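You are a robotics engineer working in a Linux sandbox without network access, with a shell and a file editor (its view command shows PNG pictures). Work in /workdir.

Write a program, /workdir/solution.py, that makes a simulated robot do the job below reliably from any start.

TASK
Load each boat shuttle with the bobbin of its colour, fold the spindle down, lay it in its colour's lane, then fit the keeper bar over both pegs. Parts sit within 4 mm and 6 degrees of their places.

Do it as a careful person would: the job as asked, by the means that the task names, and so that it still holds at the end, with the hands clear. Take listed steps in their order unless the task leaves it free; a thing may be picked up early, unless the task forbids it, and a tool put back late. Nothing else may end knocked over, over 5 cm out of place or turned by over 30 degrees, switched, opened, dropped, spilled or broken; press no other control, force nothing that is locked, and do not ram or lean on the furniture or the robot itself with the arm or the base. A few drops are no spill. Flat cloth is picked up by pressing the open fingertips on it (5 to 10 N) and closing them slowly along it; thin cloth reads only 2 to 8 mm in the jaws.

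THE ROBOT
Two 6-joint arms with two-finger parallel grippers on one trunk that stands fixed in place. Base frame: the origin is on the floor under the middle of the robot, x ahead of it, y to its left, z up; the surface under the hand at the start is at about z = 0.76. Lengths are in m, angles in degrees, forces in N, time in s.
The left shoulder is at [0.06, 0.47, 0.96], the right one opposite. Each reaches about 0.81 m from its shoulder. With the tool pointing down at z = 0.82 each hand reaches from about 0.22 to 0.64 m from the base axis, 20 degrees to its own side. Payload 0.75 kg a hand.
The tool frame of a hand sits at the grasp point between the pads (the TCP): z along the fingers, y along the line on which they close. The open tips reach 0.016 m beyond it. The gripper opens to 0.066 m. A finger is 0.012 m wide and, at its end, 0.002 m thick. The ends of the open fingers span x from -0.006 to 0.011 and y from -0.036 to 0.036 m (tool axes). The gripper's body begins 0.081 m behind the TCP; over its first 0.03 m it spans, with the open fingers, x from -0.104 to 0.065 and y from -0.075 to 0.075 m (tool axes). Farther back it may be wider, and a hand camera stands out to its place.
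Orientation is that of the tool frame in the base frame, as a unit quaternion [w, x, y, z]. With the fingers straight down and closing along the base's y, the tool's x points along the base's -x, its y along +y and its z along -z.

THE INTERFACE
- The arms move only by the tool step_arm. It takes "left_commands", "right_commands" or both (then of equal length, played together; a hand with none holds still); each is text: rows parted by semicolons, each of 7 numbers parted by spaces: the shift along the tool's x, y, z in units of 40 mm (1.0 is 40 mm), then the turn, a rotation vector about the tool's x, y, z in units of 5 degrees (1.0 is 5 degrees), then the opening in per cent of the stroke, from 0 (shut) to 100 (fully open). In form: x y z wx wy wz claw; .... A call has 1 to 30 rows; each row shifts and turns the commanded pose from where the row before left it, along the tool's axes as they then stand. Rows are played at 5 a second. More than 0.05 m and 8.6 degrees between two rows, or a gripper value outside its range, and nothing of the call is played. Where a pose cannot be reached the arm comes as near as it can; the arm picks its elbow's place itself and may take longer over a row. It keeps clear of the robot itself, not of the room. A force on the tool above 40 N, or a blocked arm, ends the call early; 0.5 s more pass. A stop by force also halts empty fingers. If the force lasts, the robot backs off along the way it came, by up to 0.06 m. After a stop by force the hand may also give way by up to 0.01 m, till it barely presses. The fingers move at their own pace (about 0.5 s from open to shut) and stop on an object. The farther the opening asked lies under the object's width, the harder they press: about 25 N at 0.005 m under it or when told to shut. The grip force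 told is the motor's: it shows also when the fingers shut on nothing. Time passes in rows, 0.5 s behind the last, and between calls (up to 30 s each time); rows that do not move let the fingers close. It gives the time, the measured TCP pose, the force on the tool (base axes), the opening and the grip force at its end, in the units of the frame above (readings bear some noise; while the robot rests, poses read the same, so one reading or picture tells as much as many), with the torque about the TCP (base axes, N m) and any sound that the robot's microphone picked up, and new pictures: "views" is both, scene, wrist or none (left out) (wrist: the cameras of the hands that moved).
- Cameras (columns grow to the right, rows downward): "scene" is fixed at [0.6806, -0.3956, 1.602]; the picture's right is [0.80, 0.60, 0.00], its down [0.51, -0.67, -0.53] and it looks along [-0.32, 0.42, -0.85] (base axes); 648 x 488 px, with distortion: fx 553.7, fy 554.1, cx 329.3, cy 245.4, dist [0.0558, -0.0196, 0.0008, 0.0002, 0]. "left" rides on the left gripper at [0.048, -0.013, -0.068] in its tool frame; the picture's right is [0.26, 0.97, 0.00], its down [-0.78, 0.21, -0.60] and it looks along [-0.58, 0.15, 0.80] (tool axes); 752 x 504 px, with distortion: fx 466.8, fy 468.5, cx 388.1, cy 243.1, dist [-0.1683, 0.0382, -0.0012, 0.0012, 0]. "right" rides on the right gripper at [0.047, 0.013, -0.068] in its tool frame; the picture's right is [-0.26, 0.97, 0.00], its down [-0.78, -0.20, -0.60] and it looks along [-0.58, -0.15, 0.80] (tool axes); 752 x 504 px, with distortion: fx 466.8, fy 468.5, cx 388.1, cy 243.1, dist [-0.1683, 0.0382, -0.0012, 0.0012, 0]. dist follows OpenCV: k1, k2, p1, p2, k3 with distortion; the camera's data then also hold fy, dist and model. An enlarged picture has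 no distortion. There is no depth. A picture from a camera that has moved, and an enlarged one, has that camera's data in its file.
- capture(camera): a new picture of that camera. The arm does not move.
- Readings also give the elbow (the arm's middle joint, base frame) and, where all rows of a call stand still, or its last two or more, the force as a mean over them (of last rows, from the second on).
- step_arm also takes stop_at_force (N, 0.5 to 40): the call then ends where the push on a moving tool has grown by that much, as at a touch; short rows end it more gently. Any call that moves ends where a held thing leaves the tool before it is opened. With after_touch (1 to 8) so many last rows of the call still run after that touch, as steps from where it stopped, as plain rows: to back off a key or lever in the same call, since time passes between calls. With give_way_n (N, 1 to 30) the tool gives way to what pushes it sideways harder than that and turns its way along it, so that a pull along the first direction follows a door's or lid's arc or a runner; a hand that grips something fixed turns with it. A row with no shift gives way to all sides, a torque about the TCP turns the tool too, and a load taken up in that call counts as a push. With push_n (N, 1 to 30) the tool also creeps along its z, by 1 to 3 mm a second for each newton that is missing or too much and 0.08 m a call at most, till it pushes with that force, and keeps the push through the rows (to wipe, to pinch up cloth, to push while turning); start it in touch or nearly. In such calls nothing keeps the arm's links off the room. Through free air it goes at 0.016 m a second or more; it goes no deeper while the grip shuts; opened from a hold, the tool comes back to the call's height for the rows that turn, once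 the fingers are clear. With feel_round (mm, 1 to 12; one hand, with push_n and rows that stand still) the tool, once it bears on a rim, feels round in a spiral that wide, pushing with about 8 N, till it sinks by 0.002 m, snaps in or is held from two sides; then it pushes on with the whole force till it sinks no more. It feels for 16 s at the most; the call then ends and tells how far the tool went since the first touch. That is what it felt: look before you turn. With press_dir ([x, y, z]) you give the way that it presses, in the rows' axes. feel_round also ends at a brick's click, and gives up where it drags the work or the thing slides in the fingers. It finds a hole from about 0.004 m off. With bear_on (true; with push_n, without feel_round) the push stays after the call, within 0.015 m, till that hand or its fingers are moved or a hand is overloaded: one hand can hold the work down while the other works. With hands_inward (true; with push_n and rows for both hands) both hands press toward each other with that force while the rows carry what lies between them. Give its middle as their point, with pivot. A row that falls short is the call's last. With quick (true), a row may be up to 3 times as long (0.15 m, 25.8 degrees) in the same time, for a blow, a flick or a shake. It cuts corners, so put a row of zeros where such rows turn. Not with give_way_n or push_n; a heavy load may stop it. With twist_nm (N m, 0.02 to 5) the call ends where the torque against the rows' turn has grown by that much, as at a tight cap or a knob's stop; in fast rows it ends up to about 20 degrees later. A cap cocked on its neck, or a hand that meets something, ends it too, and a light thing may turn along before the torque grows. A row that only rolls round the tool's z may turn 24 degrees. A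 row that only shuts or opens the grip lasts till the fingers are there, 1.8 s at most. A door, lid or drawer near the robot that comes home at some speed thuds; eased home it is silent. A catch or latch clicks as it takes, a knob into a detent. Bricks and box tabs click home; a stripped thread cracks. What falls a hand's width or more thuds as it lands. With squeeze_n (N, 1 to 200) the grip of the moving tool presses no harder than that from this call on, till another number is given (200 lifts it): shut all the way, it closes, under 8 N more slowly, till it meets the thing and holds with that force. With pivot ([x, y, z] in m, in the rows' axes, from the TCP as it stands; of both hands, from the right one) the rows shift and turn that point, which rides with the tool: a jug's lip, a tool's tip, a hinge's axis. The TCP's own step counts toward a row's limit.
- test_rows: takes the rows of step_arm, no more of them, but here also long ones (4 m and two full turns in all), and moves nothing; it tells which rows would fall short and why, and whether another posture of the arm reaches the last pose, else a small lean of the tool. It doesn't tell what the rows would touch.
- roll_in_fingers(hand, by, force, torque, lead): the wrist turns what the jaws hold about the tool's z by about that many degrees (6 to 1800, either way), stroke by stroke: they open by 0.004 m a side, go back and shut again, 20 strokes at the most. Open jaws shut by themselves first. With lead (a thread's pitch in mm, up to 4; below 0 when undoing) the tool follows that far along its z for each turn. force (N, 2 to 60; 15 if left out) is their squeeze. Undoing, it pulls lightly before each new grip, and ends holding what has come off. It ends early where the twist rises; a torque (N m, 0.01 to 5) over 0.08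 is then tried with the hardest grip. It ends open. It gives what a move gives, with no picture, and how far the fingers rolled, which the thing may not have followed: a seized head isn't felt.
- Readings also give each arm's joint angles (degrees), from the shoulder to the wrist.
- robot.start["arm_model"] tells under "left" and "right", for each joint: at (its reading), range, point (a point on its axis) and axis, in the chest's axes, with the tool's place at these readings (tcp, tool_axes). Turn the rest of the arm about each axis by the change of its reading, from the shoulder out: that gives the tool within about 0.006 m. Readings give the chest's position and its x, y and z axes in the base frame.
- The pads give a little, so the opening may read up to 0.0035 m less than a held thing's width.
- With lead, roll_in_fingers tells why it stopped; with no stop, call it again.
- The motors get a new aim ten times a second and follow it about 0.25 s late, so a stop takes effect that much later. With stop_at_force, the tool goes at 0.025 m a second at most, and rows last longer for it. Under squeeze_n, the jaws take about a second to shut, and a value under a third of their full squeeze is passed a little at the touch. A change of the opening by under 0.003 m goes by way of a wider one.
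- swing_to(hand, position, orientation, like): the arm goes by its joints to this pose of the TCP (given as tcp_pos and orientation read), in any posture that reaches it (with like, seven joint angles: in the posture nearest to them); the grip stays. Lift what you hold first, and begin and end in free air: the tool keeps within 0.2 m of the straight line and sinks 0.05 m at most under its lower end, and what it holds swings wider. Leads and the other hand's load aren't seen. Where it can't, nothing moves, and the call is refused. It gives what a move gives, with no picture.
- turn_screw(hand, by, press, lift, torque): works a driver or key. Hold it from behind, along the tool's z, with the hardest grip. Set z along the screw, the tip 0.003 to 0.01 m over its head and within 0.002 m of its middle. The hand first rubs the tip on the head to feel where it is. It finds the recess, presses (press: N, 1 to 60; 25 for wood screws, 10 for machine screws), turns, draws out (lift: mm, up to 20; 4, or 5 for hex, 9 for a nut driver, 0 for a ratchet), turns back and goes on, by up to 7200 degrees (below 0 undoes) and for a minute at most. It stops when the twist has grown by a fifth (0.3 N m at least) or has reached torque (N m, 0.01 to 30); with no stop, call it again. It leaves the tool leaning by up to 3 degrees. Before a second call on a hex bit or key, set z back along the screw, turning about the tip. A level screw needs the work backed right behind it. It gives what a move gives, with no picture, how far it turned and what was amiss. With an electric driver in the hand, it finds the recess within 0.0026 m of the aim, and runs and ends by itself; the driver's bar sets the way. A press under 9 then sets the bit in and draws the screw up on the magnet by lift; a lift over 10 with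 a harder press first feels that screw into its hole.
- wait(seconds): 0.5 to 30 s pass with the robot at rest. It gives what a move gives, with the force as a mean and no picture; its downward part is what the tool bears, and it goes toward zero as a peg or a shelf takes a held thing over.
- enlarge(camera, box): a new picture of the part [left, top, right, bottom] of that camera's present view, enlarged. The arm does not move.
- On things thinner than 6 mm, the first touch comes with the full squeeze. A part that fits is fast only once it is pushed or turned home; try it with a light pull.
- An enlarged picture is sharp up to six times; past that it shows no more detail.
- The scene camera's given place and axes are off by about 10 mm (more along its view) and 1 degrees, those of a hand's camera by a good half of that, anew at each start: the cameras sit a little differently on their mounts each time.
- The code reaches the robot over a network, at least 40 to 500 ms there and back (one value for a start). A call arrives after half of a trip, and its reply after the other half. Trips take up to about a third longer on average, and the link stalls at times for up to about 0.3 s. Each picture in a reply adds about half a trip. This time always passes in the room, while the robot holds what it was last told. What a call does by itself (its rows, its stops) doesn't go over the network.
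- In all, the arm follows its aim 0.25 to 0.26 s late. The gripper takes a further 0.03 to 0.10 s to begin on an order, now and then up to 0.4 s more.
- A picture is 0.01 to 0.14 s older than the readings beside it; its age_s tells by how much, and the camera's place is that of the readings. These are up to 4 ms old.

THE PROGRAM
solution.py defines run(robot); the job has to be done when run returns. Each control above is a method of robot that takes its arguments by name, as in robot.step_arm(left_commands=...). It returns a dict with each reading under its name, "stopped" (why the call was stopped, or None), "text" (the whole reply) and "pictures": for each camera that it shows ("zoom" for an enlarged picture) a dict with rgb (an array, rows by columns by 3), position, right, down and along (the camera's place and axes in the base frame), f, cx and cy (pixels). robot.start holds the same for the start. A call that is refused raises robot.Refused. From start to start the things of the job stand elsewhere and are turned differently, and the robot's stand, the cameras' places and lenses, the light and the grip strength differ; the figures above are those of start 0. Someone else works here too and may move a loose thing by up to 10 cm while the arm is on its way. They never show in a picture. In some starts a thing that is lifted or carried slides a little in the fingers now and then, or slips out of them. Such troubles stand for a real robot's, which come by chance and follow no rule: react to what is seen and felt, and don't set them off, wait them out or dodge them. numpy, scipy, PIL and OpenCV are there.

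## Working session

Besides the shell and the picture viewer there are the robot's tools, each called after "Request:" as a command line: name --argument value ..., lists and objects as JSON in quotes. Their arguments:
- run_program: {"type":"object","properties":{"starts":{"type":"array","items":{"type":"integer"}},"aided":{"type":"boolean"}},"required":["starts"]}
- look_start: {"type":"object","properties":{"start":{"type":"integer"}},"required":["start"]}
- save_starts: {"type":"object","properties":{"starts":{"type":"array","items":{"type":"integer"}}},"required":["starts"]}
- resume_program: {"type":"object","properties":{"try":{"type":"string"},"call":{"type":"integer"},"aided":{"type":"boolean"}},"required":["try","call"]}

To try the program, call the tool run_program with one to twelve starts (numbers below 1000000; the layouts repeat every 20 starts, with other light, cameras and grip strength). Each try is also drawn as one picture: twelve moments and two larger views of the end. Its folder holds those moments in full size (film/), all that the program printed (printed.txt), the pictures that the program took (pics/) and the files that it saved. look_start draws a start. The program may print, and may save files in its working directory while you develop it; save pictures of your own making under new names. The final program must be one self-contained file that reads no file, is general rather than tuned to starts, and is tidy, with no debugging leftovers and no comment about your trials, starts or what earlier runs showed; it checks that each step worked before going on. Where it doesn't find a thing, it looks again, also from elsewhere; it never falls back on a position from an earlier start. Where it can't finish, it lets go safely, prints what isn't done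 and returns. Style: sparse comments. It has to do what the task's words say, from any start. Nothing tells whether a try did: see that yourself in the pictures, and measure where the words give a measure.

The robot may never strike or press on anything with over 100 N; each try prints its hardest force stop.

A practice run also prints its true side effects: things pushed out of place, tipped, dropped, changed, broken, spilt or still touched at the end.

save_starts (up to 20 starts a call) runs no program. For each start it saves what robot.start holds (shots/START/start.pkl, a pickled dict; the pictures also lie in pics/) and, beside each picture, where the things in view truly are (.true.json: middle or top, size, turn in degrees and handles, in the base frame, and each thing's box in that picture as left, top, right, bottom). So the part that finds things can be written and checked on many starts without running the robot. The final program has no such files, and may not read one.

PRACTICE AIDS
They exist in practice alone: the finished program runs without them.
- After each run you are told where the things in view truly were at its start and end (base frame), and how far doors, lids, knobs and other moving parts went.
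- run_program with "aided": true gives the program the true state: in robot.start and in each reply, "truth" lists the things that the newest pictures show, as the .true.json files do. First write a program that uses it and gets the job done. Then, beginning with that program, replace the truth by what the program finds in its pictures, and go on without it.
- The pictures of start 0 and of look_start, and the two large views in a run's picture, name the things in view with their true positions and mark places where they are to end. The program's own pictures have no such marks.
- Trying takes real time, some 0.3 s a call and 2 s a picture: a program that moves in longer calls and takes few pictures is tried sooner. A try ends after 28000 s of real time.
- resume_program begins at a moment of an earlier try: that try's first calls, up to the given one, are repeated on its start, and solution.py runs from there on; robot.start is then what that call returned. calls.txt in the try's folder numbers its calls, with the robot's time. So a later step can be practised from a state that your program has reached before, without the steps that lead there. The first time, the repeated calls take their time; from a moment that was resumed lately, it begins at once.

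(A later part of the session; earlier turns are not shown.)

```bash
cd /workdir && cat dev/p3*.py dev/p4*.py
```

```text
# ---------------------------------------------------------------- pictures

TINTS = ("teal", "purple", "yellow", "wood", "pale", "brown", "white")


def camera_pose(picture):
    axes = np.transpose([picture["right"], picture["down"], picture["along"]])
    return frame(picture["position"], Rotation.from_matrix(axes).as_matrix())


def tint_maps(hsv, tan):
    """How well each pixel has each of the TINTS, from -1 to 1. The hulls are paler than tan, the rack's saturation."""
    hue, saturation, value = cv2.split(hsv)
    lit = ramp(value, 0.04, 0.1)

    def tint(hues, saturations):
        return np.interp(hue, hues, (0, 1, 1, 0)) * np.interp(saturation, saturations, (0, 1, 1, 0)) * lit

    maps = (tint((155, 167, 192, 205), (.14, .26, 1, 2)),
            tint((275, 292, 330, 345), (.12, .22, 1, 2)),
            tint((37, 43, 60, 70), (.36, .5, 1, 2)),
            tint((24, 30, 50, 60), (.05, .13, .55, .7)) * ramp(value, .15, .3),
            np.maximum(tint((28, 34, 66, 80), (.02, .06, tan - .1, tan - .04)) * ramp(value, .3, .45),
                       ramp(saturation, .1, .05) * ramp(value, .88, .95)),
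            tint((5, 14, 28, 33), (.18, .3, 1, 2)),
            ramp(saturation, .25, .15) * ramp(value, .35, .5))
    return np.array([cv2.GaussianBlur(2 * m - 1, (0, 0), 1) for m in maps], np.float32)


class View:
    """A picture. Poses are given in its camera's frame."""

    def __init__(self, picture, camera, arm_solids, tan=0.35):
        self.rgb = picture["rgb"].astype(np.float32) / 255
        self.camera = camera
        self.focal = np.array([picture["f"], picture.get("fy", picture["f"])])
        self.centre = np.array([picture["cx"], picture["cy"]])
        self.distortion = picture.get("dist", np.zeros(5))
        self.size = np.array(self.rgb.shape[1::-1])
        self.hsv = cv2.cvtColor(cv2.GaussianBlur(self.rgb, (0, 0), 0.8), cv2.COLOR_RGB2HSV)
        self.tints = tint_maps(self.hsv, tan)
        pixels = lattice(range(0, self.size[0], 12), range(0, self.size[1], 12), (0,))[:, :2]
        rays = carry(camera.pose, self.rays(pixels) * 3)
        covered = hidden(camera.pose[:3, 3], rays, arm_solids).reshape(-1, -(-self.size[1] // 12)).T
        self.tints *= 1 - cv2.resize(covered.astype(np.float32), self.size)

    def project(self, points):
        k1, k2, p1, p2, _ = self.distortion
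        x, y = (np.clip(points[..., k] / np.maximum(points[..., 2], MM), -1.5, 1.5) for k in (0, 1))
        r = x * x + y * y
        gain = 1 + r * (k1 + r * k2)
        return np.stack([x * gain + 2 * p1 * x * y + p2 * (r + 2 * x * x),
                         y * gain + 2 * p2 * x * y + p1 * (r + 2 * y * y)], -1) * self.focal + self.centre

    def rays(self, pixels):
        rays = np.c_[(pixels - self.centre) / self.focal, np.ones(len(pixels))]
        for _ in range(6):
            rays[:, :2] += (pixels - self.project(rays)) / self.focal
        return rays

    def shows(self, points):
        pixels = self.project(points)
        return (points[:, 2] > 20 * MM) & (pixels > 4).all(1) & (pixels < self.size - 5).all(1)

    def saturations(self, points):
        columns, rows = self.project(points[self.shows(points)]).astype(int).T
        return list(self.hsv[rows, columns, 1])

    def likeness(self, part, poses, solids=NOTHING):
        """How well the tints agree with the part at each pose, up to 1; but for what the solids hide of the first."""
        groups = list(part.probes())
        if not groups:
            return np.ones(len(poses))
        points = np.concatenate([g[0] for g in groups]) * MM
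        tints = np.concatenate([[TINTS.index(g[1])] * len(g[0]) for g in groups])
        weights = np.concatenate([[g[2]] * len(g[0]) for g in groups])
        axes, origins = poses[:, :3, :3], poses[:, :3, 3]
        if part.round:
            side = unit(np.cross(origins, axes[:, :, 2]))
            axes = np.stack([np.cross(side, axes[:, :, 2]), side, axes[:, :, 2]], 2)
        places = points @ axes.transpose(0, 2, 1) + origins[:, None]
        pixels = np.rint(self.project(places)).astype(int)
        inside = np.clip(pixels, 0, self.size - 1)
        values = self.tints[tints, inside[..., 1], inside[..., 0]] * (inside == pixels).all(2)
        return values @ (weights * ~hidden(np.zeros(3), places[0], solids)) / np.abs(weights).sum()

    def sift(self, part, poses, spread, count):
        """The likeliest few distinct poses, after climbing from the best of those given."""
        poses = poses[np.argsort(-self.likeness(part, poses))[:60]]
        for scale in (1, 0.6, 0.35, 0.2):
            steps = DICE.multivariate_normal(np.zeros(6), spread * scale ** 2, (len(poses), 40))
            steps[:, 0] = 0
            trials = poses[:, None] @ twists(steps.reshape(-1, 6)).reshape(len(poses), -1, 4, 4)
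            scores = self.likeness(part, trials.reshape(-1, 4, 4)).reshape(len(poses), -1)
            poses = trials[np.arange(len(poses)), scores.argmax(1)]
        chosen = []
        for pose in poses[np.argsort(-scores.max(1))]:
            if all(length(pose[:3, 3] - other[:3, 3]) > 6 * MM for other in chosen):
                chosen.append(pose)
        return chosen[:count]

    def scatter(self, part, count=12000):
        """Resting poses that put some probe of the part on some pixel of that probe's tint."""
        groups = [g for g in part.probes() if g[2] == 1]
        eye, poses = self.camera.pose[:3, 3], [np.zeros((0, 4, 4))]
        for (points, tint, _), rest in itertools.product(groups, part.rests):
            pixels = np.argwhere(self.tints[TINTS.index(tint)] > 0)[:, ::-1]
            if len(pixels):
                share = count * 3 // (len(groups) * len(part.rests))
                rays = self.rays(DICE.choice(pixels, share)) @ self.camera.pose[:3, :3].T
                trials = twists(np.outer(DICE.uniform(-np.pi, np.pi, share), np.r_[0, 0, 0, Z])) @ rest
                offsets = np.einsum("nij,nj->ni", trials[:, :3, :3], DICE.choice(points, share) * MM)
                depths = (TABLE + rest[2, 3] + offsets[:, 2] - eye[2]) / np.minimum(rays[:, 2], -1e-6)
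                trials[:, :3, 3] = eye + rays * depths[:, None] - offsets
                poses.append(trials[(np.abs(trials[:, :2, 3] - (0.48, 0.1)) < (0.24, 0.62)).all(1)])
        return inverse(self.camera.pose) @ np.concatenate(poses)

    def outline(self, part, pose, solids):
        """Points, normals, tangents and contrasts of the part's edges that show."""
        rows = []
        for edge, contrast, shown in part.edges(inverse(pose)[:3, 3] / MM):
            weights = np.array(CONTRASTS[contrast.split()[-1]]) * (-1 if " " in contrast else 1)
            rows.append(np.c_[edge[0] * MM, edge[1], edge[2], np.tile(weights, (len(edge[0]), 1))][
                np.broadcast_to(shown, len(edge[0]))])
        rows = np.concatenate(rows)
        points = carry(pose, rows[:, :3])
        return np.split(rows[self.shows(points) & ~hidden(np.zeros(3), points, solids)], 4, 1)

    def trace(self, pose, outline, reach):
        """Looks across each edge point for the real edge: its place, its normal and whether it is there."""
        points, normals, tangents, contrasts = outline
        pixels = self.project(carry(pose, points))
        along = unit(self.project(carry(pose, points + 1e-4 * tangents)) - pixels)
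        across = along[:, ::-1] * (1, -1)
        across *= np.sign(np.sum((self.project(carry(pose, points + 1e-4 * normals)) - pixels) * across, 1))[:, None]
        steps = np.arange(-reach - 3, reach + 3.01, 0.5)
        grid = (pixels[:, None, None] + steps[:, None, None] * across[:, None, None]
                + np.arange(-2, 3)[:, None] * along[:, None, None]).astype(np.float32)
        samples = cv2.remap(self.rgb, grid.reshape(len(points), -1, 2), None, cv2.INTER_CUBIC,
                            borderMode=cv2.BORDER_REPLICATE)
        slopes = -2 * gaussian_filter1d(samples.reshape(*grid.shape[:3], 3).mean(2), 1.6, axis=1, order=1)
        strength = np.where(contrasts.any(1)[:, None], np.sum(slopes * contrasts[:, None], 2), 0.58 * length(slopes))
        peaks = (strength >= np.roll(strength, 1, 1)) & (strength > np.roll(strength, -1, 1)) & (np.abs(steps) <= reach)
        best = np.where(peaks, strength * np.exp(-0.8 * (steps / reach) ** 2), -1).argmax(1).clip(1, len(steps) - 2)
        before, peak, after = (strength[np.arange(len(points)), best + k] for k in (-1, 0, 1))
        offsets = steps[best] + 0.25 * (before - after) / np.minimum(before - 2 * peak + after, -1e-9)
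        return pixels + offsets[:, None] * across, across, peaks[np.arange(len(points)), best] & (peak > 0.01)

    def fit(self, part, guess, spread, solids, span=4):
        """Pulls the part's edges onto those in the picture, from up to span mm away."""
        error, prior = np.zeros(6), np.linalg.inv(spread)
        scale = self.focal[0] * MM / max(length(guess[:3, 3]), 0.08)
        for distance in [d for d in (18, 15, 12, 10, 8, 6.5, 5, 4, 3, 2, 1.2, 0.7, 0.7) if d <= span]:
            reach = max(distance * scale, min(4, 1.4 + 0.85 * distance))
            pose = guess @ twist(error)
            outline = self.outline(part, pose, solids)
            points = outline[0]
            if len(points) < 16:
                return Sighting(pose)
            pixels, across, there = self.trace(pose, outline, reach)
            for _ in range(3):
                pose = guess @ twist(error)
                misses = np.sum((pixels - self.project(carry(pose, points + 1e-5 * np.r_[[0 * X], np.eye(3)][:, None])))
                                * across, 2)
                pulls = (misses[0] - misses[1:]).T / 1e-5
                change = np.c_[pulls, np.cross(points, pulls)]
                weights = there / (1 + (misses[0] / (0.25 * reach)) ** 2) / (0.25 * reach) ** 2 * min(1, 40 / len(points))
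                information = change.T @ (change * weights[:, None])
                error += np.linalg.solve(information + prior, change.T @ (weights * misses[0]) - prior @ error)
        hits = there & (np.abs(misses[0]) < 0.35 * reach)
        return Sighting(guess @ twist(error), information, hits.sum(), len(hits))


class Sighting:
    """A fitted pose, with how many of the part's edge points were met."""

    def __init__(self, pose, information=np.zeros((6, 6)), hits=0, points=0):
        self.pose, self.hits, self.points = pose, hits, points
        self.share, self.score = hits / max(points, 1), hits - points / 2
        floor = doubt(0.12, 0.06) + block_diag(np.outer(*[inverse(pose)[:3, 3] * 0.002] * 2), np.zeros((3, 3)))
        values, vectors = np.linalg.eigh(np.linalg.solve(np.eye(6) + information @ floor, information))
        self.weight = np.sqrt(np.maximum(values, 0))[:, None] * vectors.T


# ---------------------------------------------------------------- arms

JOINTS = [0, 1, 3, 4, 5, 6]
OPEN = 66


class Linkage(Node):
    """An arm's six joints. Its state is their zero offsets."""
    play = np.diag((np.array([1, 1, 1, 3, 3, 3]) * DEG) ** 2)

    def __init__(self, belief, model, chest):
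        super().__init__(belief, self.play, Node(belief, doubt(9, 0.05)))
        self.zero = np.radians(model["at"])[JOINTS]
        self.limits = np.radians(model["range"])[JOINTS]
        self.axes = unit(np.array(model["axis"])[JOINTS])
        self.pivots = np.array(model["point"])[JOINTS] + chest
        self.end = frame(model["tcp"] + chest, Rotation.from_matrix(np.transpose(model["tool_axes"])).as_matrix())
        self.offsets, self.angles = np.zeros(6), self.zero
        self.correct(np.zeros(6))

    def chain(self, angles):
        """Tool pose, joint axes and joint places of the ideal arm."""
        pose, axes, pivots = np.eye(4), [], []
        for axis, pivot, angle in zip(self.axes, self.pivots, angles - self.zero):
            axes.append(pose[:3, :3] @ axis)
            pivots.append(carry(pose, pivot))
            rotation = turn(axis * angle)
            pose = pose @ frame(pivot - rotation @ pivot, rotation)
        return pose @ self.end, np.array(axes), np.array(pivots)

    def jacobian(self, angles):
        pose, axes, pivots = self.chain(angles)
        return pose, np.r_[np.cross(axes, pose[:3, 3] - pivots).T, axes.T]

    def screws(self, angles):
        _, axes, pivots = self.chain(angles)
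        return np.r_[np.cross(pivots, axes).T, axes.T]

    def own_sway(self):
        return adjoint(self.parent.pose) @ self.screws(self.angles + self.offsets)

    def correct(self, error):
        self.offsets = self.offsets + error
        self.local = self.chain(self.angles + self.offsets)[0]

    def read(self, angles, tool):
        """Takes the joint readings, refined by the finer reading of the tool's pose."""
        pose, jacobian = self.jacobian(angles)
        trust = np.r_[[1 / (0.07 * MM)] * 3, [1 / (0.05 * DEG)] * 3]
        rows = np.r_[jacobian * trust[:, None], np.eye(6) / (0.04 * DEG)]
        self.angles = angles + np.linalg.lstsq(rows, np.r_[gap(tool, pose) * trust, np.zeros(6)], rcond=None)[0]
        self.correct(np.zeros(6))

    def tool_at(self, angles):
        return self.parent.pose @ self.chain(angles + self.offsets)[0]

    def solve(self, goal, angles):
        """Joint readings that put the real tool at the goal, or None."""
        goal, angles = inverse(self.parent.pose) @ goal, angles + self.offsets
        for _ in range(20):
            pose, jacobian = self.jacobian(angles)
            error = gap(goal, pose)
            if np.abs(error).max() < 1e-5:
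                angles = (angles - self.offsets + np.pi) % (2 * np.pi) - np.pi
                return angles if self.slack(angles) > 0 else None
            step = np.linalg.solve(jacobian.T @ jacobian + 1e-5 * np.eye(6), jacobian.T @ error)
            angles = angles + step / max(1, np.abs(step).max() / 0.5)
        return None

    def slack(self, angles):
        """How far the posture is from joint limits, a straight elbow and a straight wrist."""
        return min((angles - self.limits[:, 0]).min() - 4 * DEG, (self.limits[:, 1] - angles).min() - 4 * DEG,
                   angles[2] - 24 * DEG, angles[4] - 14 * DEG)


class Lag:
    """How far each joint trails its aim: a rigid drift of the commanded pose, friction and sag."""

    def __init__(self, linkage):
        self.linkage = linkage
        self.state = np.r_[np.zeros(6), .3, .65, .46, .2, .2, .3, 0, 0, -.2, 0, 0, 0] * DEG
        self.covariance = np.diag((np.repeat([0, 0.12, 0.25], 6) * DEG) ** 2)
        self.upset(0.5)

    def upset(self, degrees):
        screws = self.linkage.screws(self.linkage.angles) * degrees * DEG
        self.covariance[:6, :6] += screws @ screws.T

    def terms(self, angles, ways):
        return np.c_[np.linalg.inv(self.linkage.screws(angles)), np.diag(ways), np.eye(6)]

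    def lead(self, angles, ways=np.zeros(6)):
        return self.terms(angles, ways) @ self.state

    def learn(self, aim, ways):
        self.covariance += np.diag((np.repeat([0, 0.04, 0.07], 6) * DEG) ** 2)
        self.upset(0.02)
        rows = self.terms(self.linkage.angles, ways)[ways != 0]
        misses = np.clip((aim - self.linkage.angles)[ways != 0] - rows @ self.state, -2 * DEG, 2 * DEG)
        noise = np.eye(len(rows)) * (0.15 * DEG) ** 2
        gain = np.linalg.solve(rows @ self.covariance @ rows.T + noise, rows @ self.covariance).T
        self.state += gain @ misses
        self.covariance -= gain @ rows @ self.covariance


def finger_solids(opening):
    y = opening / 2
    finger = np.array([wedge((-13, 15, y, y + 14, -14), (-6, 7, y, y + 2, 16)),
                       wedge((-26, 27, y, y + 30, -62), (-13, 15, y, y + 14, -14)),
                       block(12, 32, y, y + 34, -62, -35)])
    return np.r_[finger, finger * (1, -1, 1)]


def link_solid(start, end, radius):
    axes = Rotation.align_vectors([end - start], [Z])[0].as_matrix()
    return carry(frame(start, axes), post(0, radius, 0, length(end - start) / MM))


class Arm:
    def __init__(self, robot, belief, side):
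        self.robot, self.side, start = robot, side, robot.start
        self.linkage = Linkage(belief, start["arm_model"][side], np.array(start["chest position"]))
        self.tool = Node(belief, doubt(0, 0), self.linkage)
        self.read(start)
        mount = inverse(self.tool.pose) @ camera_pose(start["pictures"][side])
        self.camera = Node(belief, doubt(7, 0.7), self.tool, mount)
        y = mount[1, 3] / MM
        self.body = np.array([block(38, 72, y - 17, y + 17, -86, -52), block(-35, 65, -75, 75, -135, -81),
                              block(-104, -35, -40, 40, -170, -95), block(-45, 45, -45, 45, -245, -135)])
        self.home = self.aim = self.angles
        self.lag = Lag(self.linkage)
        self.claw = 100

    @property
    def angles(self):
        return self.linkage.angles

    def read(self, reply):
        self.reply = reply
        axes = Rotation.from_quat(np.roll(reply[self.side + "_orientation"], -1)).as_matrix()
        self.linkage.read(np.radians(reply[self.side + "_joint angles"])[JOINTS], frame(reply[self.side + "_tcp_pos"], axes))
        self.tool.reset(self.linkage, np.eye(4), doubt(0.15, 0.04))
        self.opening = reply[self.side + "_grip_width"] / MM

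    def distrust(self, boost):
        self.linkage.loosen(self.linkage.play * boost / 25)
        self.linkage.parent.loosen(doubt(2, 0) * boost)
        self.camera.loosen(doubt(1.5, 0.15) * boost)

    def solids(self, angles=None, opening=None):
        """Six solids for the fingers, four for the hand and two for the arm, in the base frame."""
        angles = self.angles if angles is None else angles
        tool, _, pivots = self.linkage.chain(angles + self.linkage.offsets)
        hand = carry(tool, np.r_[finger_solids(self.opening if opening is None else opening), self.body])
        links = [link_solid(pivots[2], pivots[4], 40), link_solid(pivots[1], pivots[2], 45)]
        return carry(self.linkage.parent.pose, np.r_[hand, links])

    def blinds(self):
        """What the fingers hide from their own camera."""
        return np.r_[self.solids()[[0, 3]], self.solids(opening=self.opening + 9)[[1, 2, 4, 5]]]

    def line(self, goals, angles=None):
        """Postures along straight lines through the tool poses, or None."""
        path = [self.angles if angles is None else angles]
        for goal in goals:
            start = self.linkage.tool_at(path[-1])
            way = gap(goal, start)
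            count = int(max(length(way[:3]) / (15 * MM), length(way[3:]) / (5 * DEG))) + 1
            for share in np.arange(1, count + 1) / count:
                pose = frame(start[:3, 3] + share * way[:3], turn(share * way[3:]) @ start[:3, :3])
                angles = self.linkage.solve(pose, path[-1])
                if angles is None or np.abs(angles - path[-1]).max() > 25 * DEG:
                    return None
                path.append(angles)
        return path

    def posture(self, goal):
        """Joint readings for the goal with the elbow up and the wrist bent down, or None."""
        wrist = carry(goal, (0, 0, -0.2)) - self.linkage.pivots[1]
        if length(wrist) > 0.62:
            return None
        seed = self.home + np.r_[(heading(wrist) - heading(self.linkage.end[:3, 3] - self.linkage.pivots[1]))
                                 * np.sign(self.linkage.axes[0, 2]), np.zeros(5)]
        seed[5] += untwist(inverse(self.linkage.tool_at(seed)) @ goal)[5] * np.sign(self.linkage.axes[5] @ self.linkage.end[:3, 2])
        return self.linkage.solve(goal, seed)

    def paced(self, path, pace):
        """The path in rows of at most pace mm, with a gentle start and end."""
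        poses = [self.linkage.chain(angles)[0] for angles in path]
        steps = [max(length(gap(b, a)[:3]) / (pace * MM), length(gap(b, a)[3:]) / (pace * 0.2 * DEG),
                     np.abs(qb - qa).max() / (pace * 0.2 * DEG))
                 for a, b, qa, qb in zip(poses, poses[1:], path, path[1:])]
        marks = np.r_[0, np.cumsum(steps)]
        speeds = np.ones(int(marks[-1] + 1.5))
        speeds[[0, -1]] = 0.5
        times = np.cumsum(speeds) / speeds.sum() * marks[-1]
        return np.transpose([np.interp(times, marks, joint) for joint in np.transpose(path)])

    def follow(self, path, pace=32, free=True):
        """Moves along the postures. Each joint is led by its lag, which is learnt in free air."""
        aims, last, ways = [], self.angles, np.zeros(6)
        for angles in self.paced(path, pace):
            moving = np.abs(angles - last) > 0.05 * DEG
            ways, last = np.where(moving, np.sign(angles - last), ways), np.where(moving, angles, last)
            aims.append(angles + self.lag.lead(angles, ways))
        self.play(aims)
        if free and ways.any():
            self.lag.learn(self.aim, ways)

    def play(self, aims, views="none"):
        steps, last = [], self.aim
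        for aim in aims:
            way = gap(self.linkage.chain(aim)[0], self.linkage.chain(last)[0])
            count = int(max(length(way[:3]) / (44 * MM), length(way[3:]) / (7.5 * DEG))) + 1
            steps += list(np.linspace(last, aim, count + 1)[1:])
            last = aim
        for first in range(0, len(steps), 30):
            batch = steps[first:first + 30]
            poses = [self.linkage.chain(angles)[0] for angles in [self.aim, *batch]]
            rows = [gap(inverse(a) @ b, np.eye(4)) / np.repeat([40 * MM, 5 * DEG], 3) for a, b in zip(poses, poses[1:])]
            text = ";".join(" ".join(f"{value:.5f}" for value in (*row, self.claw)) for row in rows)
            self.read(self.robot.step_arm(**{self.side + "_commands": text}, views=views))
            self.aim = batch[-1]
            if self.reply["stopped"]:
                self.aim = self.angles + self.lag.lead(self.angles)
                self.lag.upset(1)
                raise Setback(f"the {self.side} arm stopped: {self.reply['stopped']}")

    def go(self, *goals, pace=20, free=True):
        path = self.line(goals)
        if path is None:
            raise Setback(f"the {self.side} arm cannot reach")
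        self.follow(path, pace, free)

    def creep(self, goal, points, free=True):
        """A short move that takes the points to their places and leaves the jerky wrist joints at rest."""
        angles, used, weights = self.angles.copy(), [0, 1, 2, 5][:2 + len(points)], (1, 1, 0.2)
        for _ in range(3):
            _, axes, pivots = self.linkage.chain(angles + self.linkage.offsets)
            places = carry(self.linkage.tool_at(angles), points)
            change = np.cross(axes[used, None], places - pivots[used, None]) * weights
            wanted = (carry(goal, points) - places) * weights
            angles[used] += np.linalg.lstsq(change.reshape(len(used), -1).T, wanted.ravel(), rcond=None)[0]
        self.follow([self.angles, angles], 5, free)

    def miss(self, goal, points):
        """Offsets, in mm, of points that ride on the tool from where they would be at the goal."""
        return (carry(self.tool.pose, points) - carry(goal, points)) / MM

    def settle(self, goal, tolerance, points=((0, 0, 0),), tries=5):
        """Nudges till the points are within tolerance (mm) across, and nearly so in height."""
        for _ in range(tries):
            misses = self.miss(goal, points)
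            if length(gap(goal, self.tool.pose)[3:]) > 2.5 * DEG or length(misses).max() > 10:
                self.go(goal)
            elif length(misses[:, :2]).max() > tolerance or abs(misses[:, 2].mean()) > 1.3 * tolerance:
                self.creep(goal, points)
            else:
                return

    def open_to(self, opening):
        """The fingers go to this opening (mm) with the next move."""
        self.claw = np.clip(100 * opening / OPEN, 0, 100)

    def grip(self, opening):
        self.open_to(opening)
        self.play([self.aim] * 2)
```

```bash
cd /workdir && cat dev/p5*.py dev/p6*.py
```

```text
# ---------------------------------------------------------------- what is where

class World:
    def __init__(self, robot):
        self.robot, self.belief = robot, Belief()
        self.arms = [Arm(robot, self.belief, side) for side in ("left", "right")]
        overview = robot.start["pictures"]["scene"]
        self.scene_camera = Node(self.belief, doubt((8, 8, 16), 1), local=camera_pose(overview))
        self.overview = View(overview, self.scene_camera, self.arm_solids(self.scene_camera))
        self.rack, self.bar = Rack(self.belief), Bar(self.belief)
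        self.shuttles, self.spindles, self.bobbins = (
            {colour: kind(self.belief, colour) for colour in COLOURS} for kind in (Shuttle, Spindle, Bobbin))
        self.loose = [self.rack, *self.shuttles.values(), *self.bobbins.values(), self.bar]
        self.parts = self.loose + list(self.spindles.values())
        self.fixtures, self.bench, self.upset = [], [], False
        self.tans = {camera: [0.35] for camera in (self.scene_camera, *(arm.camera for arm in self.arms))}

    def holder(self, part):
        return next((arm for arm in self.arms if part.rides_on(arm.tool)), None)

    def load_of(self, arm):
        return next((part for part in self.loose if part.parent is arm.tool), None)

    def solids_but(self, part):
        """Of all that is known and does not ride on the part."""
        solids = [carry(p.pose, p.solids) for p in self.parts if p.found and not p.rides_on(part)]
        return np.concatenate([NOTHING, *solids, *self.fixtures])

    def arm_solids(self, camera):
        return np.concatenate([arm.blinds() if camera is arm.camera else arm.solids() for arm in self.arms])

    # ------------------------------------------------------------ changes of hold

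    def clamp(self, part, arm):
        """The pads centre the part and square it; it can still slide and turn between them."""
        local = inverse(arm.tool.pose) @ part.pose @ inverse(part.lying)
        across = unit(np.cross(local[:3, 2], np.cross(Y, local[:3, 2]))) if part.round else local[:3, 1] * np.sign(local[1, 1])
        local = spin(np.cross(across, Y)) @ local
        local[1, 3] = 0
        local = local @ part.lying
        part.reset(arm.tool, local, seen_from(local, doubt((1.5, 0.3, 1.5), (0.5, 2.5, 0.5))))
        part.play = seen_from(local, doubt((4, 0.3, 4), (0.5, 7, 0.5)))

    def leave(self, part, base=None):
        part.attach(base, part.free_play / 4)
        part.play = part.free_play

    def thread(self, bobbin, spindle):
        bobbin.play = doubt((0.5, 0.5, 3), (0.5, 0.5, 0))
        bobbin.reset(spindle, shift(z=spindle.collar), bobbin.play)

    def discover(self, part, pose):
        """Starts a part afresh: flat on the table, or loosely placed if other things lie under it."""
        rest = min(part.rests, key=lambda rest: abs(abs(rest[2, 2]) - abs(pose[2, 2])) + abs(TABLE + rest[2, 3] - pose[2, 3]))
        standing = rest[2, 2] > 0.5
        level = spin(Z * heading(pose[:3, 2 if part.round and not standing else 0])) @ rest
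        level[:3, 3] = *pose[:2, 3], TABLE + rest[2, 3]
        part.placed, part.play = True, part.free_play
        if part.round:
            part.reset(None, level, doubt((30, 30, 8), (3, 3, 0)) if standing else doubt((8, 30, 30), (20, 6, 0)))
        elif part is not self.rack and room(carry(level, part.skin) * (1, 1, 0) + Z * (TABLE + 8 * MM), self.solids_but(part)) < -4 * MM:
            part.reset(None, level, seen_from(part.lying, doubt((30, 30, 15), (10, 6, 20))))
        else:
            level[2, 3] = TABLE + part.lying[2, 3]
            part.reset(None, level, seen_from(part.lying, doubt((30, 30, 1), (0.5, 0.5, 20))))
            part.play = seen_from(part.lying, doubt((6, 6, 0.5), (0.4, 0.4, 4)))
        if not self.upset:
            self.bench.append(carry(level, part.skin)[:, :2])
        if isinstance(part, Shuttle) and not self.spindles[part.colour].placed:
            spindle = self.spindles[part.colour]
            spindle.placed, spindle.parent = True, part
            spindle.set_angle(0, 0.3)

    # ------------------------------------------------------------ taking pictures

    def glance(self, arm, *wanted, witnessed=()):
        arm.play([arm.aim], views="wrist")
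        return self.study(arm.reply["pictures"][arm.side], arm.camera, wanted, witnessed)

    def scan(self, *wanted):
        return self.study(self.robot.capture(camera="scene")["pictures"]["scene"], self.scene_camera, wanted)

    def zoom(self, points, *wanted):
        """Enlarges the scene picture round the points."""
        pixels = self.overview.project(carry(inverse(self.scene_camera.pose), points))
        size = self.overview.size
        half = size / 2 * np.clip(((np.ptp(pixels, axis=0) + 30) / size).max(), 1 / 6, 1)
        middle = np.clip((pixels.min(0) + pixels.max(0)) / 2, half, size - half)
        box = [int(value) for value in (*(middle - half), *(middle + half))]
        return self.study(self.robot.enlarge(camera="scene", box=box)["pictures"]["zoom"], self.scene_camera, wanted)

    def inspect(self, *parts):
        return self.zoom(np.concatenate([carry(part.pose, part.skin) for part in parts]), *parts)

    # ------------------------------------------------------------ reading them

    def study(self, picture, camera, wanted, witnessed=()):
        """Updates all parts in the picture, hunts for those wanted, and gives the sightings by part.
        Witnessed are the sightings that the scene camera has just had."""
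        view, seen = View(picture, camera, self.arm_solids(camera), np.median(self.tans[camera])), {}
        parts = [part for part in self.parts if part in self.loose or part in wanted]
        for part in sorted(parts, key=lambda part: part not in wanted and part is not self.rack):
            witness = witnessed[part] if part in witnessed and not self.holder(part) else None
            sighting = self.locate(view, part, part in wanted, witness is None)
            if sighting and self.accept(camera, part, sighting, part in wanted, witness, seen):
                seen[part] = sighting
            if witness or part in seen:
                part.missed = False
        if self.rack in seen and not self.upset:
            self.tans[camera] += view.saturations(carry(seen[self.rack].pose, self.rack.margins * MM))
        return seen

    def locate(self, view, part, wanted, may_be_gone):
        others = [carry(p.pose, p.solids) for p in self.parts if p.found and p is not part]
        solids = carry(inverse(view.camera.pose), np.concatenate(others + [self.arm_solids(view.camera)]))
        best = self.track(view, part, solids) if part.found else None
        if best is None and wanted and may_be_gone and part.parent is None and (part.missed or not part.found):
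            best = self.hunt(view, part, solids)
        return best if best and best.hits >= (16 if wanted else 40) else None

    def surprises(self, sighting, part, camera):
        return self.belief.surprise(part, camera, sighting.pose, sighting.weight) > 30

    def accept(self, camera, part, sighting, wanted, witness, seen):
        """A surprise means that the part or its base has moved or, if the scene camera denies that, that the arm is ill calibrated."""
        for boost in (1, 4, 16):
            if not self.surprises(sighting, part, camera):
                break
            if witness and sighting.share < 0.8 or not wanted and (sighting.hits < 60 or camera is not self.scene_camera):
                return False
            for other in self.parts:
                if part.rides_on(other) and other not in seen:
                    other.loosen(other.play * boost)
            if witness:
                self.belief.observe(part, self.scene_camera, witness.pose, witness.weight)
                next(arm for arm in self.arms if arm.camera is camera).distrust(boost)
        self.belief.observe(part, camera, sighting.pose, sighting.weight)
        return True

    def track(self, view, part, solids):
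        """Looks near the expected place. A part that should show there and does not is marked as missed."""
        expected, spread = inverse(view.camera.pose) @ part.pose, self.belief.spread(part, view.camera)
        showing = len(view.outline(part, expected, solids)[0])
        if showing < 16:
            return None
        play, wide = spread + part.play / 2 + doubt(0.5, 0.2), 2 * spread + part.play
        best = self.best_fit(view, part, [(expected, 4)], play, solids)
        if best is None or best.share < 0.9:
            draws = expected @ twists(DICE.multivariate_normal(np.zeros(6), wide, 3000))
            guesses = [(part.without_spin(pose, expected), span) for pose in view.sift(part, draws, wide / 12, 2)
                       for span in {4, max(4, np.sqrt(wide.diagonal()[:3].max()) * 1.2 / MM)}]
            other = self.best_fit(view, part, guesses + [(expected @ move, 4) for move in part.lookalikes()], play, solids)
            if best is None or other is not None and other.score > best.score + 4:
                best = other
        if best and (best.share < 0.75 or best.hits < part.edge_count / 5) and self.surprises(best, part, view.camera):
            best = None
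        if best is None and showing > part.edge_count / 2:
            part.missed = True
        return best

    def hunt(self, view, part, solids):
        """Looks all over the picture; once something has gone wrong, also for the part overturned."""
        before, finds = part.quarter, {}
        for quarter in part.quarters if self.upset else (0,):
            part.quarter = quarter
            draws = view.scatter(part)
            guesses = view.sift(part, draws, doubt((4, 4, 2), 2), 5) if len(draws) else []
            guesses = [(guess @ flip, 10 if part is self.rack or quarter else 4) for guess in guesses for flip in part.flips]
            best = self.best_fit(view, part, guesses, doubt(4, 2), solids, 0.35)
            if best and best.hits >= 0.35 * part.edge_count and not (
                    quarter and room(carry(view.camera.pose @ best.pose, part.skin), self.solids_but(part)) < -6 * MM):
                finds[quarter] = best
        part.quarter = max(finds, key=lambda quarter: finds[quarter].score, default=before)
        if not finds:
            return None
        self.discover(part, view.camera.pose @ finds[part.quarter].pose)
        expected = inverse(view.camera.pose) @ part.pose
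        return view.fit(part, part.without_spin(finds[part.quarter].pose, expected), doubt(4, 2), solids)

    def best_fit(self, view, part, guesses, spread, solids, likeness=0.05):
        sightings = [view.fit(part, guess, spread, solids, span) for guess, span in guesses]
        sightings = [s for s in sightings if s.share > 0.6 and view.likeness(part, s.pose[None], solids)[0] > likeness]
        return max(sightings, key=lambda sighting: sighting.score, default=None)


# ---------------------------------------------------------------- keeping clear

class Surroundings:
    """What an arm, with all that it holds, has to keep clear of. Distances are in mm."""

    def __init__(self, world, arm, spared=()):
        self.arm = arm
        parts = [p for p in world.parts if p.found and not any(p.rides_on(s) for s in (arm.tool, *spared))]
        others = [other.solids() for other in world.arms if other is not arm]
        self.solids = np.concatenate([carry(p.pose, p.solids) for p in parts] + others + world.fixtures)
        self.points = np.concatenate([carry(p.pose, p.skin) for p in parts] + [s.reshape(-1, 3) for s in others]
                                     + [skin(solids) for solids in world.fixtures])
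        self.load = [carry(inverse(arm.tool.pose) @ p.pose, p.solids) for p in world.parts if p.rides_on(arm.tool)]

    def distances(self, solids):
        corners = solids.reshape(-1, 3)
        near = ((self.points > corners.min(0) - 0.04) & (self.points < corners.max(0) + 0.04)).all(1)
        return min(room(self.points[near], solids), room(corners, self.solids), corners[:, 2].min() - TABLE) / MM

    def clearance(self, angles, opening=None):
        """For the fingers and for the rest of the arm."""
        solids = self.arm.solids(angles, opening)
        return self.distances(solids[:6]), min(self.distances(solids[6:]), (solids[6:, :, 2].min() - TABLE) / MM - 15)

    def least(self, angles):
        load = [self.distances(carry(self.arm.linkage.tool_at(angles), solids)) for solids in self.load]
        return min(*self.clearance(angles), *load)

    def route(self, goal):
        """The lowest clear way to the posture: up by the shoulder, across and down."""
        def tool(angles):
            return self.arm.linkage.tool_at(angles)

        def footprint(angles):
            return carry(tool(angles), lattice((-60, 60), (-20, 20), (0,)) * MM)[:, :2] / MM

        def needed(angles):
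            """Only close to its ends may the way be as tight as they are."""
            return min(tight + 0.3 * max(0, length(footprint(angles) - marks).max() - 12) for marks, tight in ends)

        start = self.arm.angles
        ends = [(footprint(angles), self.least(angles) - 2) for angles in (start, goal)]
        for margin, lift in itertools.product((20, 8), (0, 15, 30, 50, 75, 110, 150, 200, 260)):
            top = min(tool(start)[2, 3], tool(goal)[2, 3]) / MM + lift
            corners = [start, *(angles - max(0, top - tool(angles)[2, 3] / MM) / 8 * DEG * np.eye(6)[1] for angles in (start, goal)), goal]
            path = [start] + [angles for a, b in zip(corners, corners[1:])
                              for angles in np.linspace(a, b, int(np.abs(b - a).max() / (2 * DEG)) + 2)[1:]]
            if all(self.least(angles) >= min(margin, needed(angles)) for angles in DICE.permutation(path)):
                return path
        raise Setback(f"the {self.arm.side} arm finds no clear way")
```

```bash
cd /workdir && cat dev/p7*.py
```

```text
# ---------------------------------------------------------------- handling

def backed(tool, distance=55):
    """The pose from which the tool comes in."""
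    return frame(unit(Z - tool[:3, 2]) * distance * MM) @ tool


class Hands:
    """Getting about, looking, taking and leaving."""

    def __init__(self, robot):
        self.robot, self.world = robot, World(robot)
        self.left, self.right = self.world.arms
        self.calibrated = []

    # ------------------------------------------------------------ getting about

    def travel(self, arm, tool):
        angles = arm.posture(tool)
        if angles is None:
            raise Setback(f"the {arm.side} arm cannot reach")
        arm.follow(Surroundings(self.world, arm).route(angles), 20 if self.world.load_of(arm) else 32)

    def park(self, but=None):
        for arm in self.world.arms:
            shoulder = arm.linkage.pivots[1]
            spot = frame((shoulder[0] + 0.22, shoulder[1], TABLE + 0.28)) @ pointing(0)
            if arm is not but and length(gap(spot, arm.tool.pose)[:3]) > 40 * MM:
                self.travel(arm, spot)

    def cost(self, around, tool, opening, lift):
        """How awkward a tool pose is, with the way in from lift mm above; infinite if it can't be had."""
        arm = around.arm
        angles = arm.posture(tool) if tool[2, 2] < -0.3 else None
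        above = None if angles is None else arm.linkage.solve(raised(tool, lift), angles)
        if above is None:
            return np.inf
        fingers, body = around.clearance(angles, opening)
        if fingers < 0.5 or body < 4:
            return np.inf
        slack = min(arm.linkage.slack(angles), arm.linkage.slack(above)) / DEG
        blind = hidden(self.world.scene_camera.pose[:3, 3], raised(tool, -40)[None, :3, 3], arm.solids(angles, opening))[0]
        return max(0, 20 - slack) + 2 * max(0, 4 - fingers) + max(0, 18 - body) + 6 * blind + abs(angles[5]) + abs(angles[3])

    def choose(self, arm, part, goals, lift):
        """The best grasp for taking the part and setting it at one of the goals, or None."""
        around = Surroundings(self.world, arm, [part])
        options = [(penalty + self.cost(around, part.pose @ grasp, part.opening, 50), grasp) for penalty, grasp in part.grasps()]
        least, best = np.inf, None
        for cost, grasp in sorted(options, key=lambda option: option[0]):
            if cost >= least:
                break
            cost += min(self.cost(around, goal @ grasp, part.width + 8, lift) for goal in goals)
            if cost < least:
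                least, best = cost, grasp
        return best

    def best_seat(self, arm, part, base, seats, lift):
        """The seat on base that the arm can best bring the held part to."""
        around = Surroundings(self.world, arm)
        costs = [self.cost(around, base.pose @ seat @ inverse(part.local), part.width + 5, lift) for seat in seats]
        if np.isinf(min(costs)):
            self.put_away(arm)
            raise Setback(f"the {part.name} cannot be brought to its place as it was held")
        return seats[np.argmin(costs)]

    # ------------------------------------------------------------ finding things

    def aim_camera(self, arm, point, swing=0, tilt=0):
        """Turns the hand camera on a point, if it can; swing is the view's turn away from the arm's direction."""
        self.park(but=arm)
        ray = np.array((0.35, -0.35, 1) if self.world.load_of(arm) else (0, -0.2, 1))
        target = carry(arm.camera.local, unit(ray) * 0.26)
        around = Surroundings(self.world, arm)
        for share, lean in itertools.product((1, 0.5), (0, 12, -12, 24, 36)):
            azimuth = heading(point - arm.linkage.pivots[1]) + share * swing * DEG
            tool = frame(point) @ pointing(azimuth, (tilt + lean) * DEG) @ inverse(frame(target))
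            angles = arm.posture(tool)
            if angles is not None and around.least(angles) > 30 and tool[2, 3] > TABLE + 0.12:
                self.travel(arm, tool)
                return True
        return False

    def look_at(self, point, parts):
        arm = min(self.world.arms, key=lambda arm: length(point - arm.linkage.pivots[1]))
        if not self.world.load_of(arm):
            arm.open_to(OPEN)
        return self.world.glance(arm, *parts) if self.aim_camera(arm, point) else {}

    def calibrate(self, arm):
        """Shows the hand camera, from several sides, parts that the scene camera has just seen."""
        world = self.world
        if arm in self.calibrated:
            return
        self.find(world.rack)
        near = min((part for part in world.loose if part.found and part is not world.bar and not world.holder(part)),
                   key=lambda part: length(part.pose[:3, 3] - arm.linkage.pivots[1]))
        arm.open_to(OPEN)
        for part, swing, tilt in ((world.rack, 0, 10), (world.rack, 70, -10), (world.rack, -60, 0),
                                  (near, 0, 0), (near, 70, -10), (near, -60, 15)):
            if self.aim_camera(arm, part.pose[:3, 3], swing, tilt):
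                world.glance(arm, part, witnessed=world.scan(part))
        self.calibrated.append(arm)

    def looks(self, parts):
        """Ever more thorough looks for the parts; each gives those that it shows."""
        world = self.world

        def known():
            return (part for part in list(parts) if part in parts and part.found)

        for part in known():
            yield world.inspect(*[p for p in known() if length(p.pose[:3, 3] - part.pose[:3, 3]) < 0.12])
        self.park()
        yield world.scan(*parts)
        for part in known():
            yield world.inspect(part)
        for part in known():
            yield self.look_at(part.pose[:3, 3], parts)
        for part in parts:
            if part.parent is not None and not world.holder(part):
                world.leave(part)
            part.missed = True
        self.park()
        spots = lattice((0.36, 0.54), (0.08, -0.1, 0.26, -0.28, 0.44), (TABLE,))
        for spot in spots:
            yield world.zoom(spot + lattice((-0.16, 0.16), (-0.16, 0.16), (0,)), *parts)
        for spot in spots[np.argsort(spots[:, 1])]:
            yield self.look_at(spot, parts)

    def find(self, *parts):
        missing = list(parts)
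        for seen in itertools.chain([{}], self.looks(missing)):
            missing[:] = [part for part in missing if part not in seen]
            if not missing:
                return
        for part in missing:
            part.placed = False
        raise Setback("cannot find the " + " or the ".join(part.name for part in missing))

    def watch(self, arm, *parts):
        """Looks with both cameras, and stops if a part is not where it should show."""
        seen = self.world.inspect(*parts)
        seen |= self.world.glance(arm, *parts, witnessed=seen)
        for part in parts:
            if part.missed and part not in seen and not self.world.holder(part):
                raise Setback(f"the {part.name} is not where it was")
        self.check_hold(arm)
        return seen

    # ------------------------------------------------------------ taking and leaving

    def check_hold(self, arm):
        part = self.world.load_of(arm)
        if part is not None and arm.opening < part.width - 6:
            self.world.leave(part)
            part.placed = False
            raise Setback(f"the {part.name} slipped out of the fingers")

    def pick(self, arm, part, base, seats, lift):
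        """Takes the part so that it can be brought to one of the seats on base."""
        world = self.world
        self.calibrate(arm)
        self.park(but=arm)
        for _ in range(4):
            grasp = self.choose(arm, part, [base.pose @ seat for seat in seats], lift)
            if grasp is None:
                raise Setback(f"the {arm.side} hand finds no grasp on the {part.name}")
            planned = part.pose @ grasp
            arm.open_to(part.opening)
            self.travel(arm, backed(planned))
            if part not in self.watch(arm, part):
                raise Setback(f"the {part.name} does not show")
            if length(carry(part.pose @ grasp, np.eye(3) * 0.08) - carry(planned, np.eye(3) * 0.08)).max() < 10 * MM:
                break
        else:
            raise Setback(f"the {part.name} does not stay put")
        self.calibrated.remove(arm)
        arm.go(backed(part.pose @ grasp, 25), part.pose @ grasp, pace=14)
        world.glance(arm, part)
        if length(arm.miss(part.pose @ grasp, [0 * X]))[0] > 10:
            raise Setback(f"the fingers did not get round the {part.name}")
        arm.settle(part.pose @ grasp, 1.3, tries=3)
        arm.grip(0)
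        if not -5 < arm.opening - part.width < 2.5:
            arm.grip(part.opening)
            world.leave(part)
            part.placed = False
            raise Setback(f"the fingers missed the {part.name}")
        self.calibrated.append(arm)
        if part.round:
            if part.pose[2, 2] > 0.9 and part.pose[2, 3] > TABLE + 5 * MM:
                world.fixtures.append(carry(frame((*part.pose[:2, 3], TABLE)), [post(0, 4, 0, 38), post(0, 25, 0, 12)]))
            if grasp[2, 2] > 0:
                part.local = part.local @ part.reversal
        world.clamp(part, arm)
        arm.go(raised(arm.tool.pose, 45 if part.round else 32), pace=12, free=False)
        world.glance(arm, part)
        self.check_hold(arm)

    def take(self, part, base, seats, lift):
        """Gets the part upright into the left hand, with the right one's help if need be."""
        self.find(*[p for p in (base, part) if not self.world.holder(p)])
        for _ in range(4):
            if part.quarter:
                self.turn_up(part)
        if part.quarter:
            raise Setback(f"the {part.name} stays overturned")
        self.park(but=self.left)
        if part.parent is not self.left.tool:
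            if self.world.holder(part) or self.choose(self.left, part, [base.pose @ seat for seat in seats], lift) is None:
                self.pass_over(part)
            self.pick(self.left, part, base, seats, lift)
        return self.best_seat(self.left, part, base, seats, lift)

    def turn_up(self, part):
        """Lets an overturned part topple on the table, by a quarter turn."""
        arm = self.world.holder(part)
        if arm is None:
            arm = self.right if self.choose(self.left, part, [part.pose], 40) is None else self.left
            self.pick(arm, part, part, [np.eye(4)], 40)
        self.set_down(arm, part, self.table_spots(part, part.toppling()))
        part.placed = False
        self.find(part)

    def pass_over(self, part):
        """The right hand sets the part on the rack, where both hands reach."""
        rack, spots = self.world.rack, self.rack_spots(part)
        if not spots or isinstance(part, Shuttle):
            raise Setback(f"the left hand finds no grasp on the {part.name}")
        if part.parent is not self.right.tool:
            self.pick(self.right, part, rack, spots, 40)
        self.set_down(self.right, part, [rack.pose @ spot for spot in spots])
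        self.park(but=self.left)
        self.find(part)

    def rack_spots(self, part):
        """A bobbin stands in an empty lane; the bar lies on the laid shuttles."""
        rack = self.world.rack
        lanes = np.array(list(rack.lanes.values()))
        if part.round:
            return [shift(x, y, rack.floor) @ spin(Z * azimuth * DEG) for x in lanes for y in (-60, 60) for azimuth in range(0, 360, 45)]

        def is_borne(spot):
            points = carry(spot, np.outer(np.arange(-100, 101, 4), X) * MM) / MM
            borne = (np.abs(points[:, :1] - lanes).min(1) < 13) & (np.abs(points[:, 1]) < 75)
            return borne[:19].any() and borne[-19:].any() and room(carry(spot, part.skin), rack.solids[1:]) > 10 * MM

        return list(filter(is_borne, [shift(x, y, rack.floor + 26.4) @ spin(Z * yaw * DEG)
                                      for x in (-56, -28, 0, 28, 56) for y in (-35, 0, 35) for yaw in range(0, 360, 15)]))

    def table_spots(self, part, rest):
        """Free places amid those where parts first lay."""
        bench, solids = ConvexHull(np.concatenate(self.world.bench)), self.world.solids_but(part)
        places = lattice(*[np.arange(low, high, 0.025) for low, high in zip(bench.min_bound, bench.max_bound)], (TABLE,))
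        spots = [frame(place) @ spin(Z * yaw * DEG) @ rest for place in places for yaw in range(0, 360, 30)]
        corners = [carry(spot, part.solids).reshape(-1, 3)[:, :2] for spot in spots]
        return [spot for spot, points in zip(spots, corners) if (points @ bench.equations[:, :2].T + bench.equations[:, 2]).max() < 10 * MM
                and room(carry(spot, part.skin), solids) > 15 * MM]

    def set_down(self, arm, part, spots):
        self.park(but=arm)
        around = Surroundings(self.world, arm)
        costs = [self.cost(around, raised(spot @ inverse(part.local), 4), part.width + 9, 40)
                 + 40 * length(spot[:3, 3] - self.left.linkage.pivots[1]) for spot in spots]
        if np.isinf(min(costs, default=np.inf)):
            raise Setback(f"there is no room to set the {part.name} down")
        spot = spots[np.argmin(costs)]
        self.travel(arm, raised(spot @ inverse(part.local), 30))
        self.watch(arm, part)
        arm.go(raised(spot @ inverse(part.local), 6), pace=12)
        arm.go(raised(spot @ inverse(part.local), -0.5), pace=5, free=False)
        self.release(arm, part)

    def put_away(self, arm):
        part = self.world.load_of(arm)
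        self.set_down(arm, part, self.table_spots(part, part.lying))

    def release(self, arm, part, base=None):
        """If one finger lies over the part, the hand first draws off level, which helps the part to topple."""
        self.check_hold(arm)
        arm.grip(part.width + 9)
        self.world.leave(part, base)
        if abs(arm.tool.pose[2, 1]) > 0.5:
            arm.go(frame(-35 * MM * unit(arm.tool.pose[:3, 2] * (1, 1, 0))) @ arm.tool.pose, pace=7)
        arm.go(backed(arm.tool.pose, 50), pace=14)

    def recover(self):
        """Gets the hands clear and looks at everything anew."""
        world = self.world
        world.upset = True
        for arm in world.arms:
            with suppress(Setback):
                self.check_hold(arm)
            part = world.load_of(arm)
            for height in (100, 60, 30):
                away = raised(arm.tool.pose, height) if part else backed(arm.tool.pose, height)
                if arm.tool.pose[2, 3] < TABLE + 0.19 and arm.line([away]):
                    arm.go(away, pace=12, free=False)
                    break
        self.park()
        world.scan(*world.loose)
        for spindle in world.spindles.values():
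            spindle.missed = True
```

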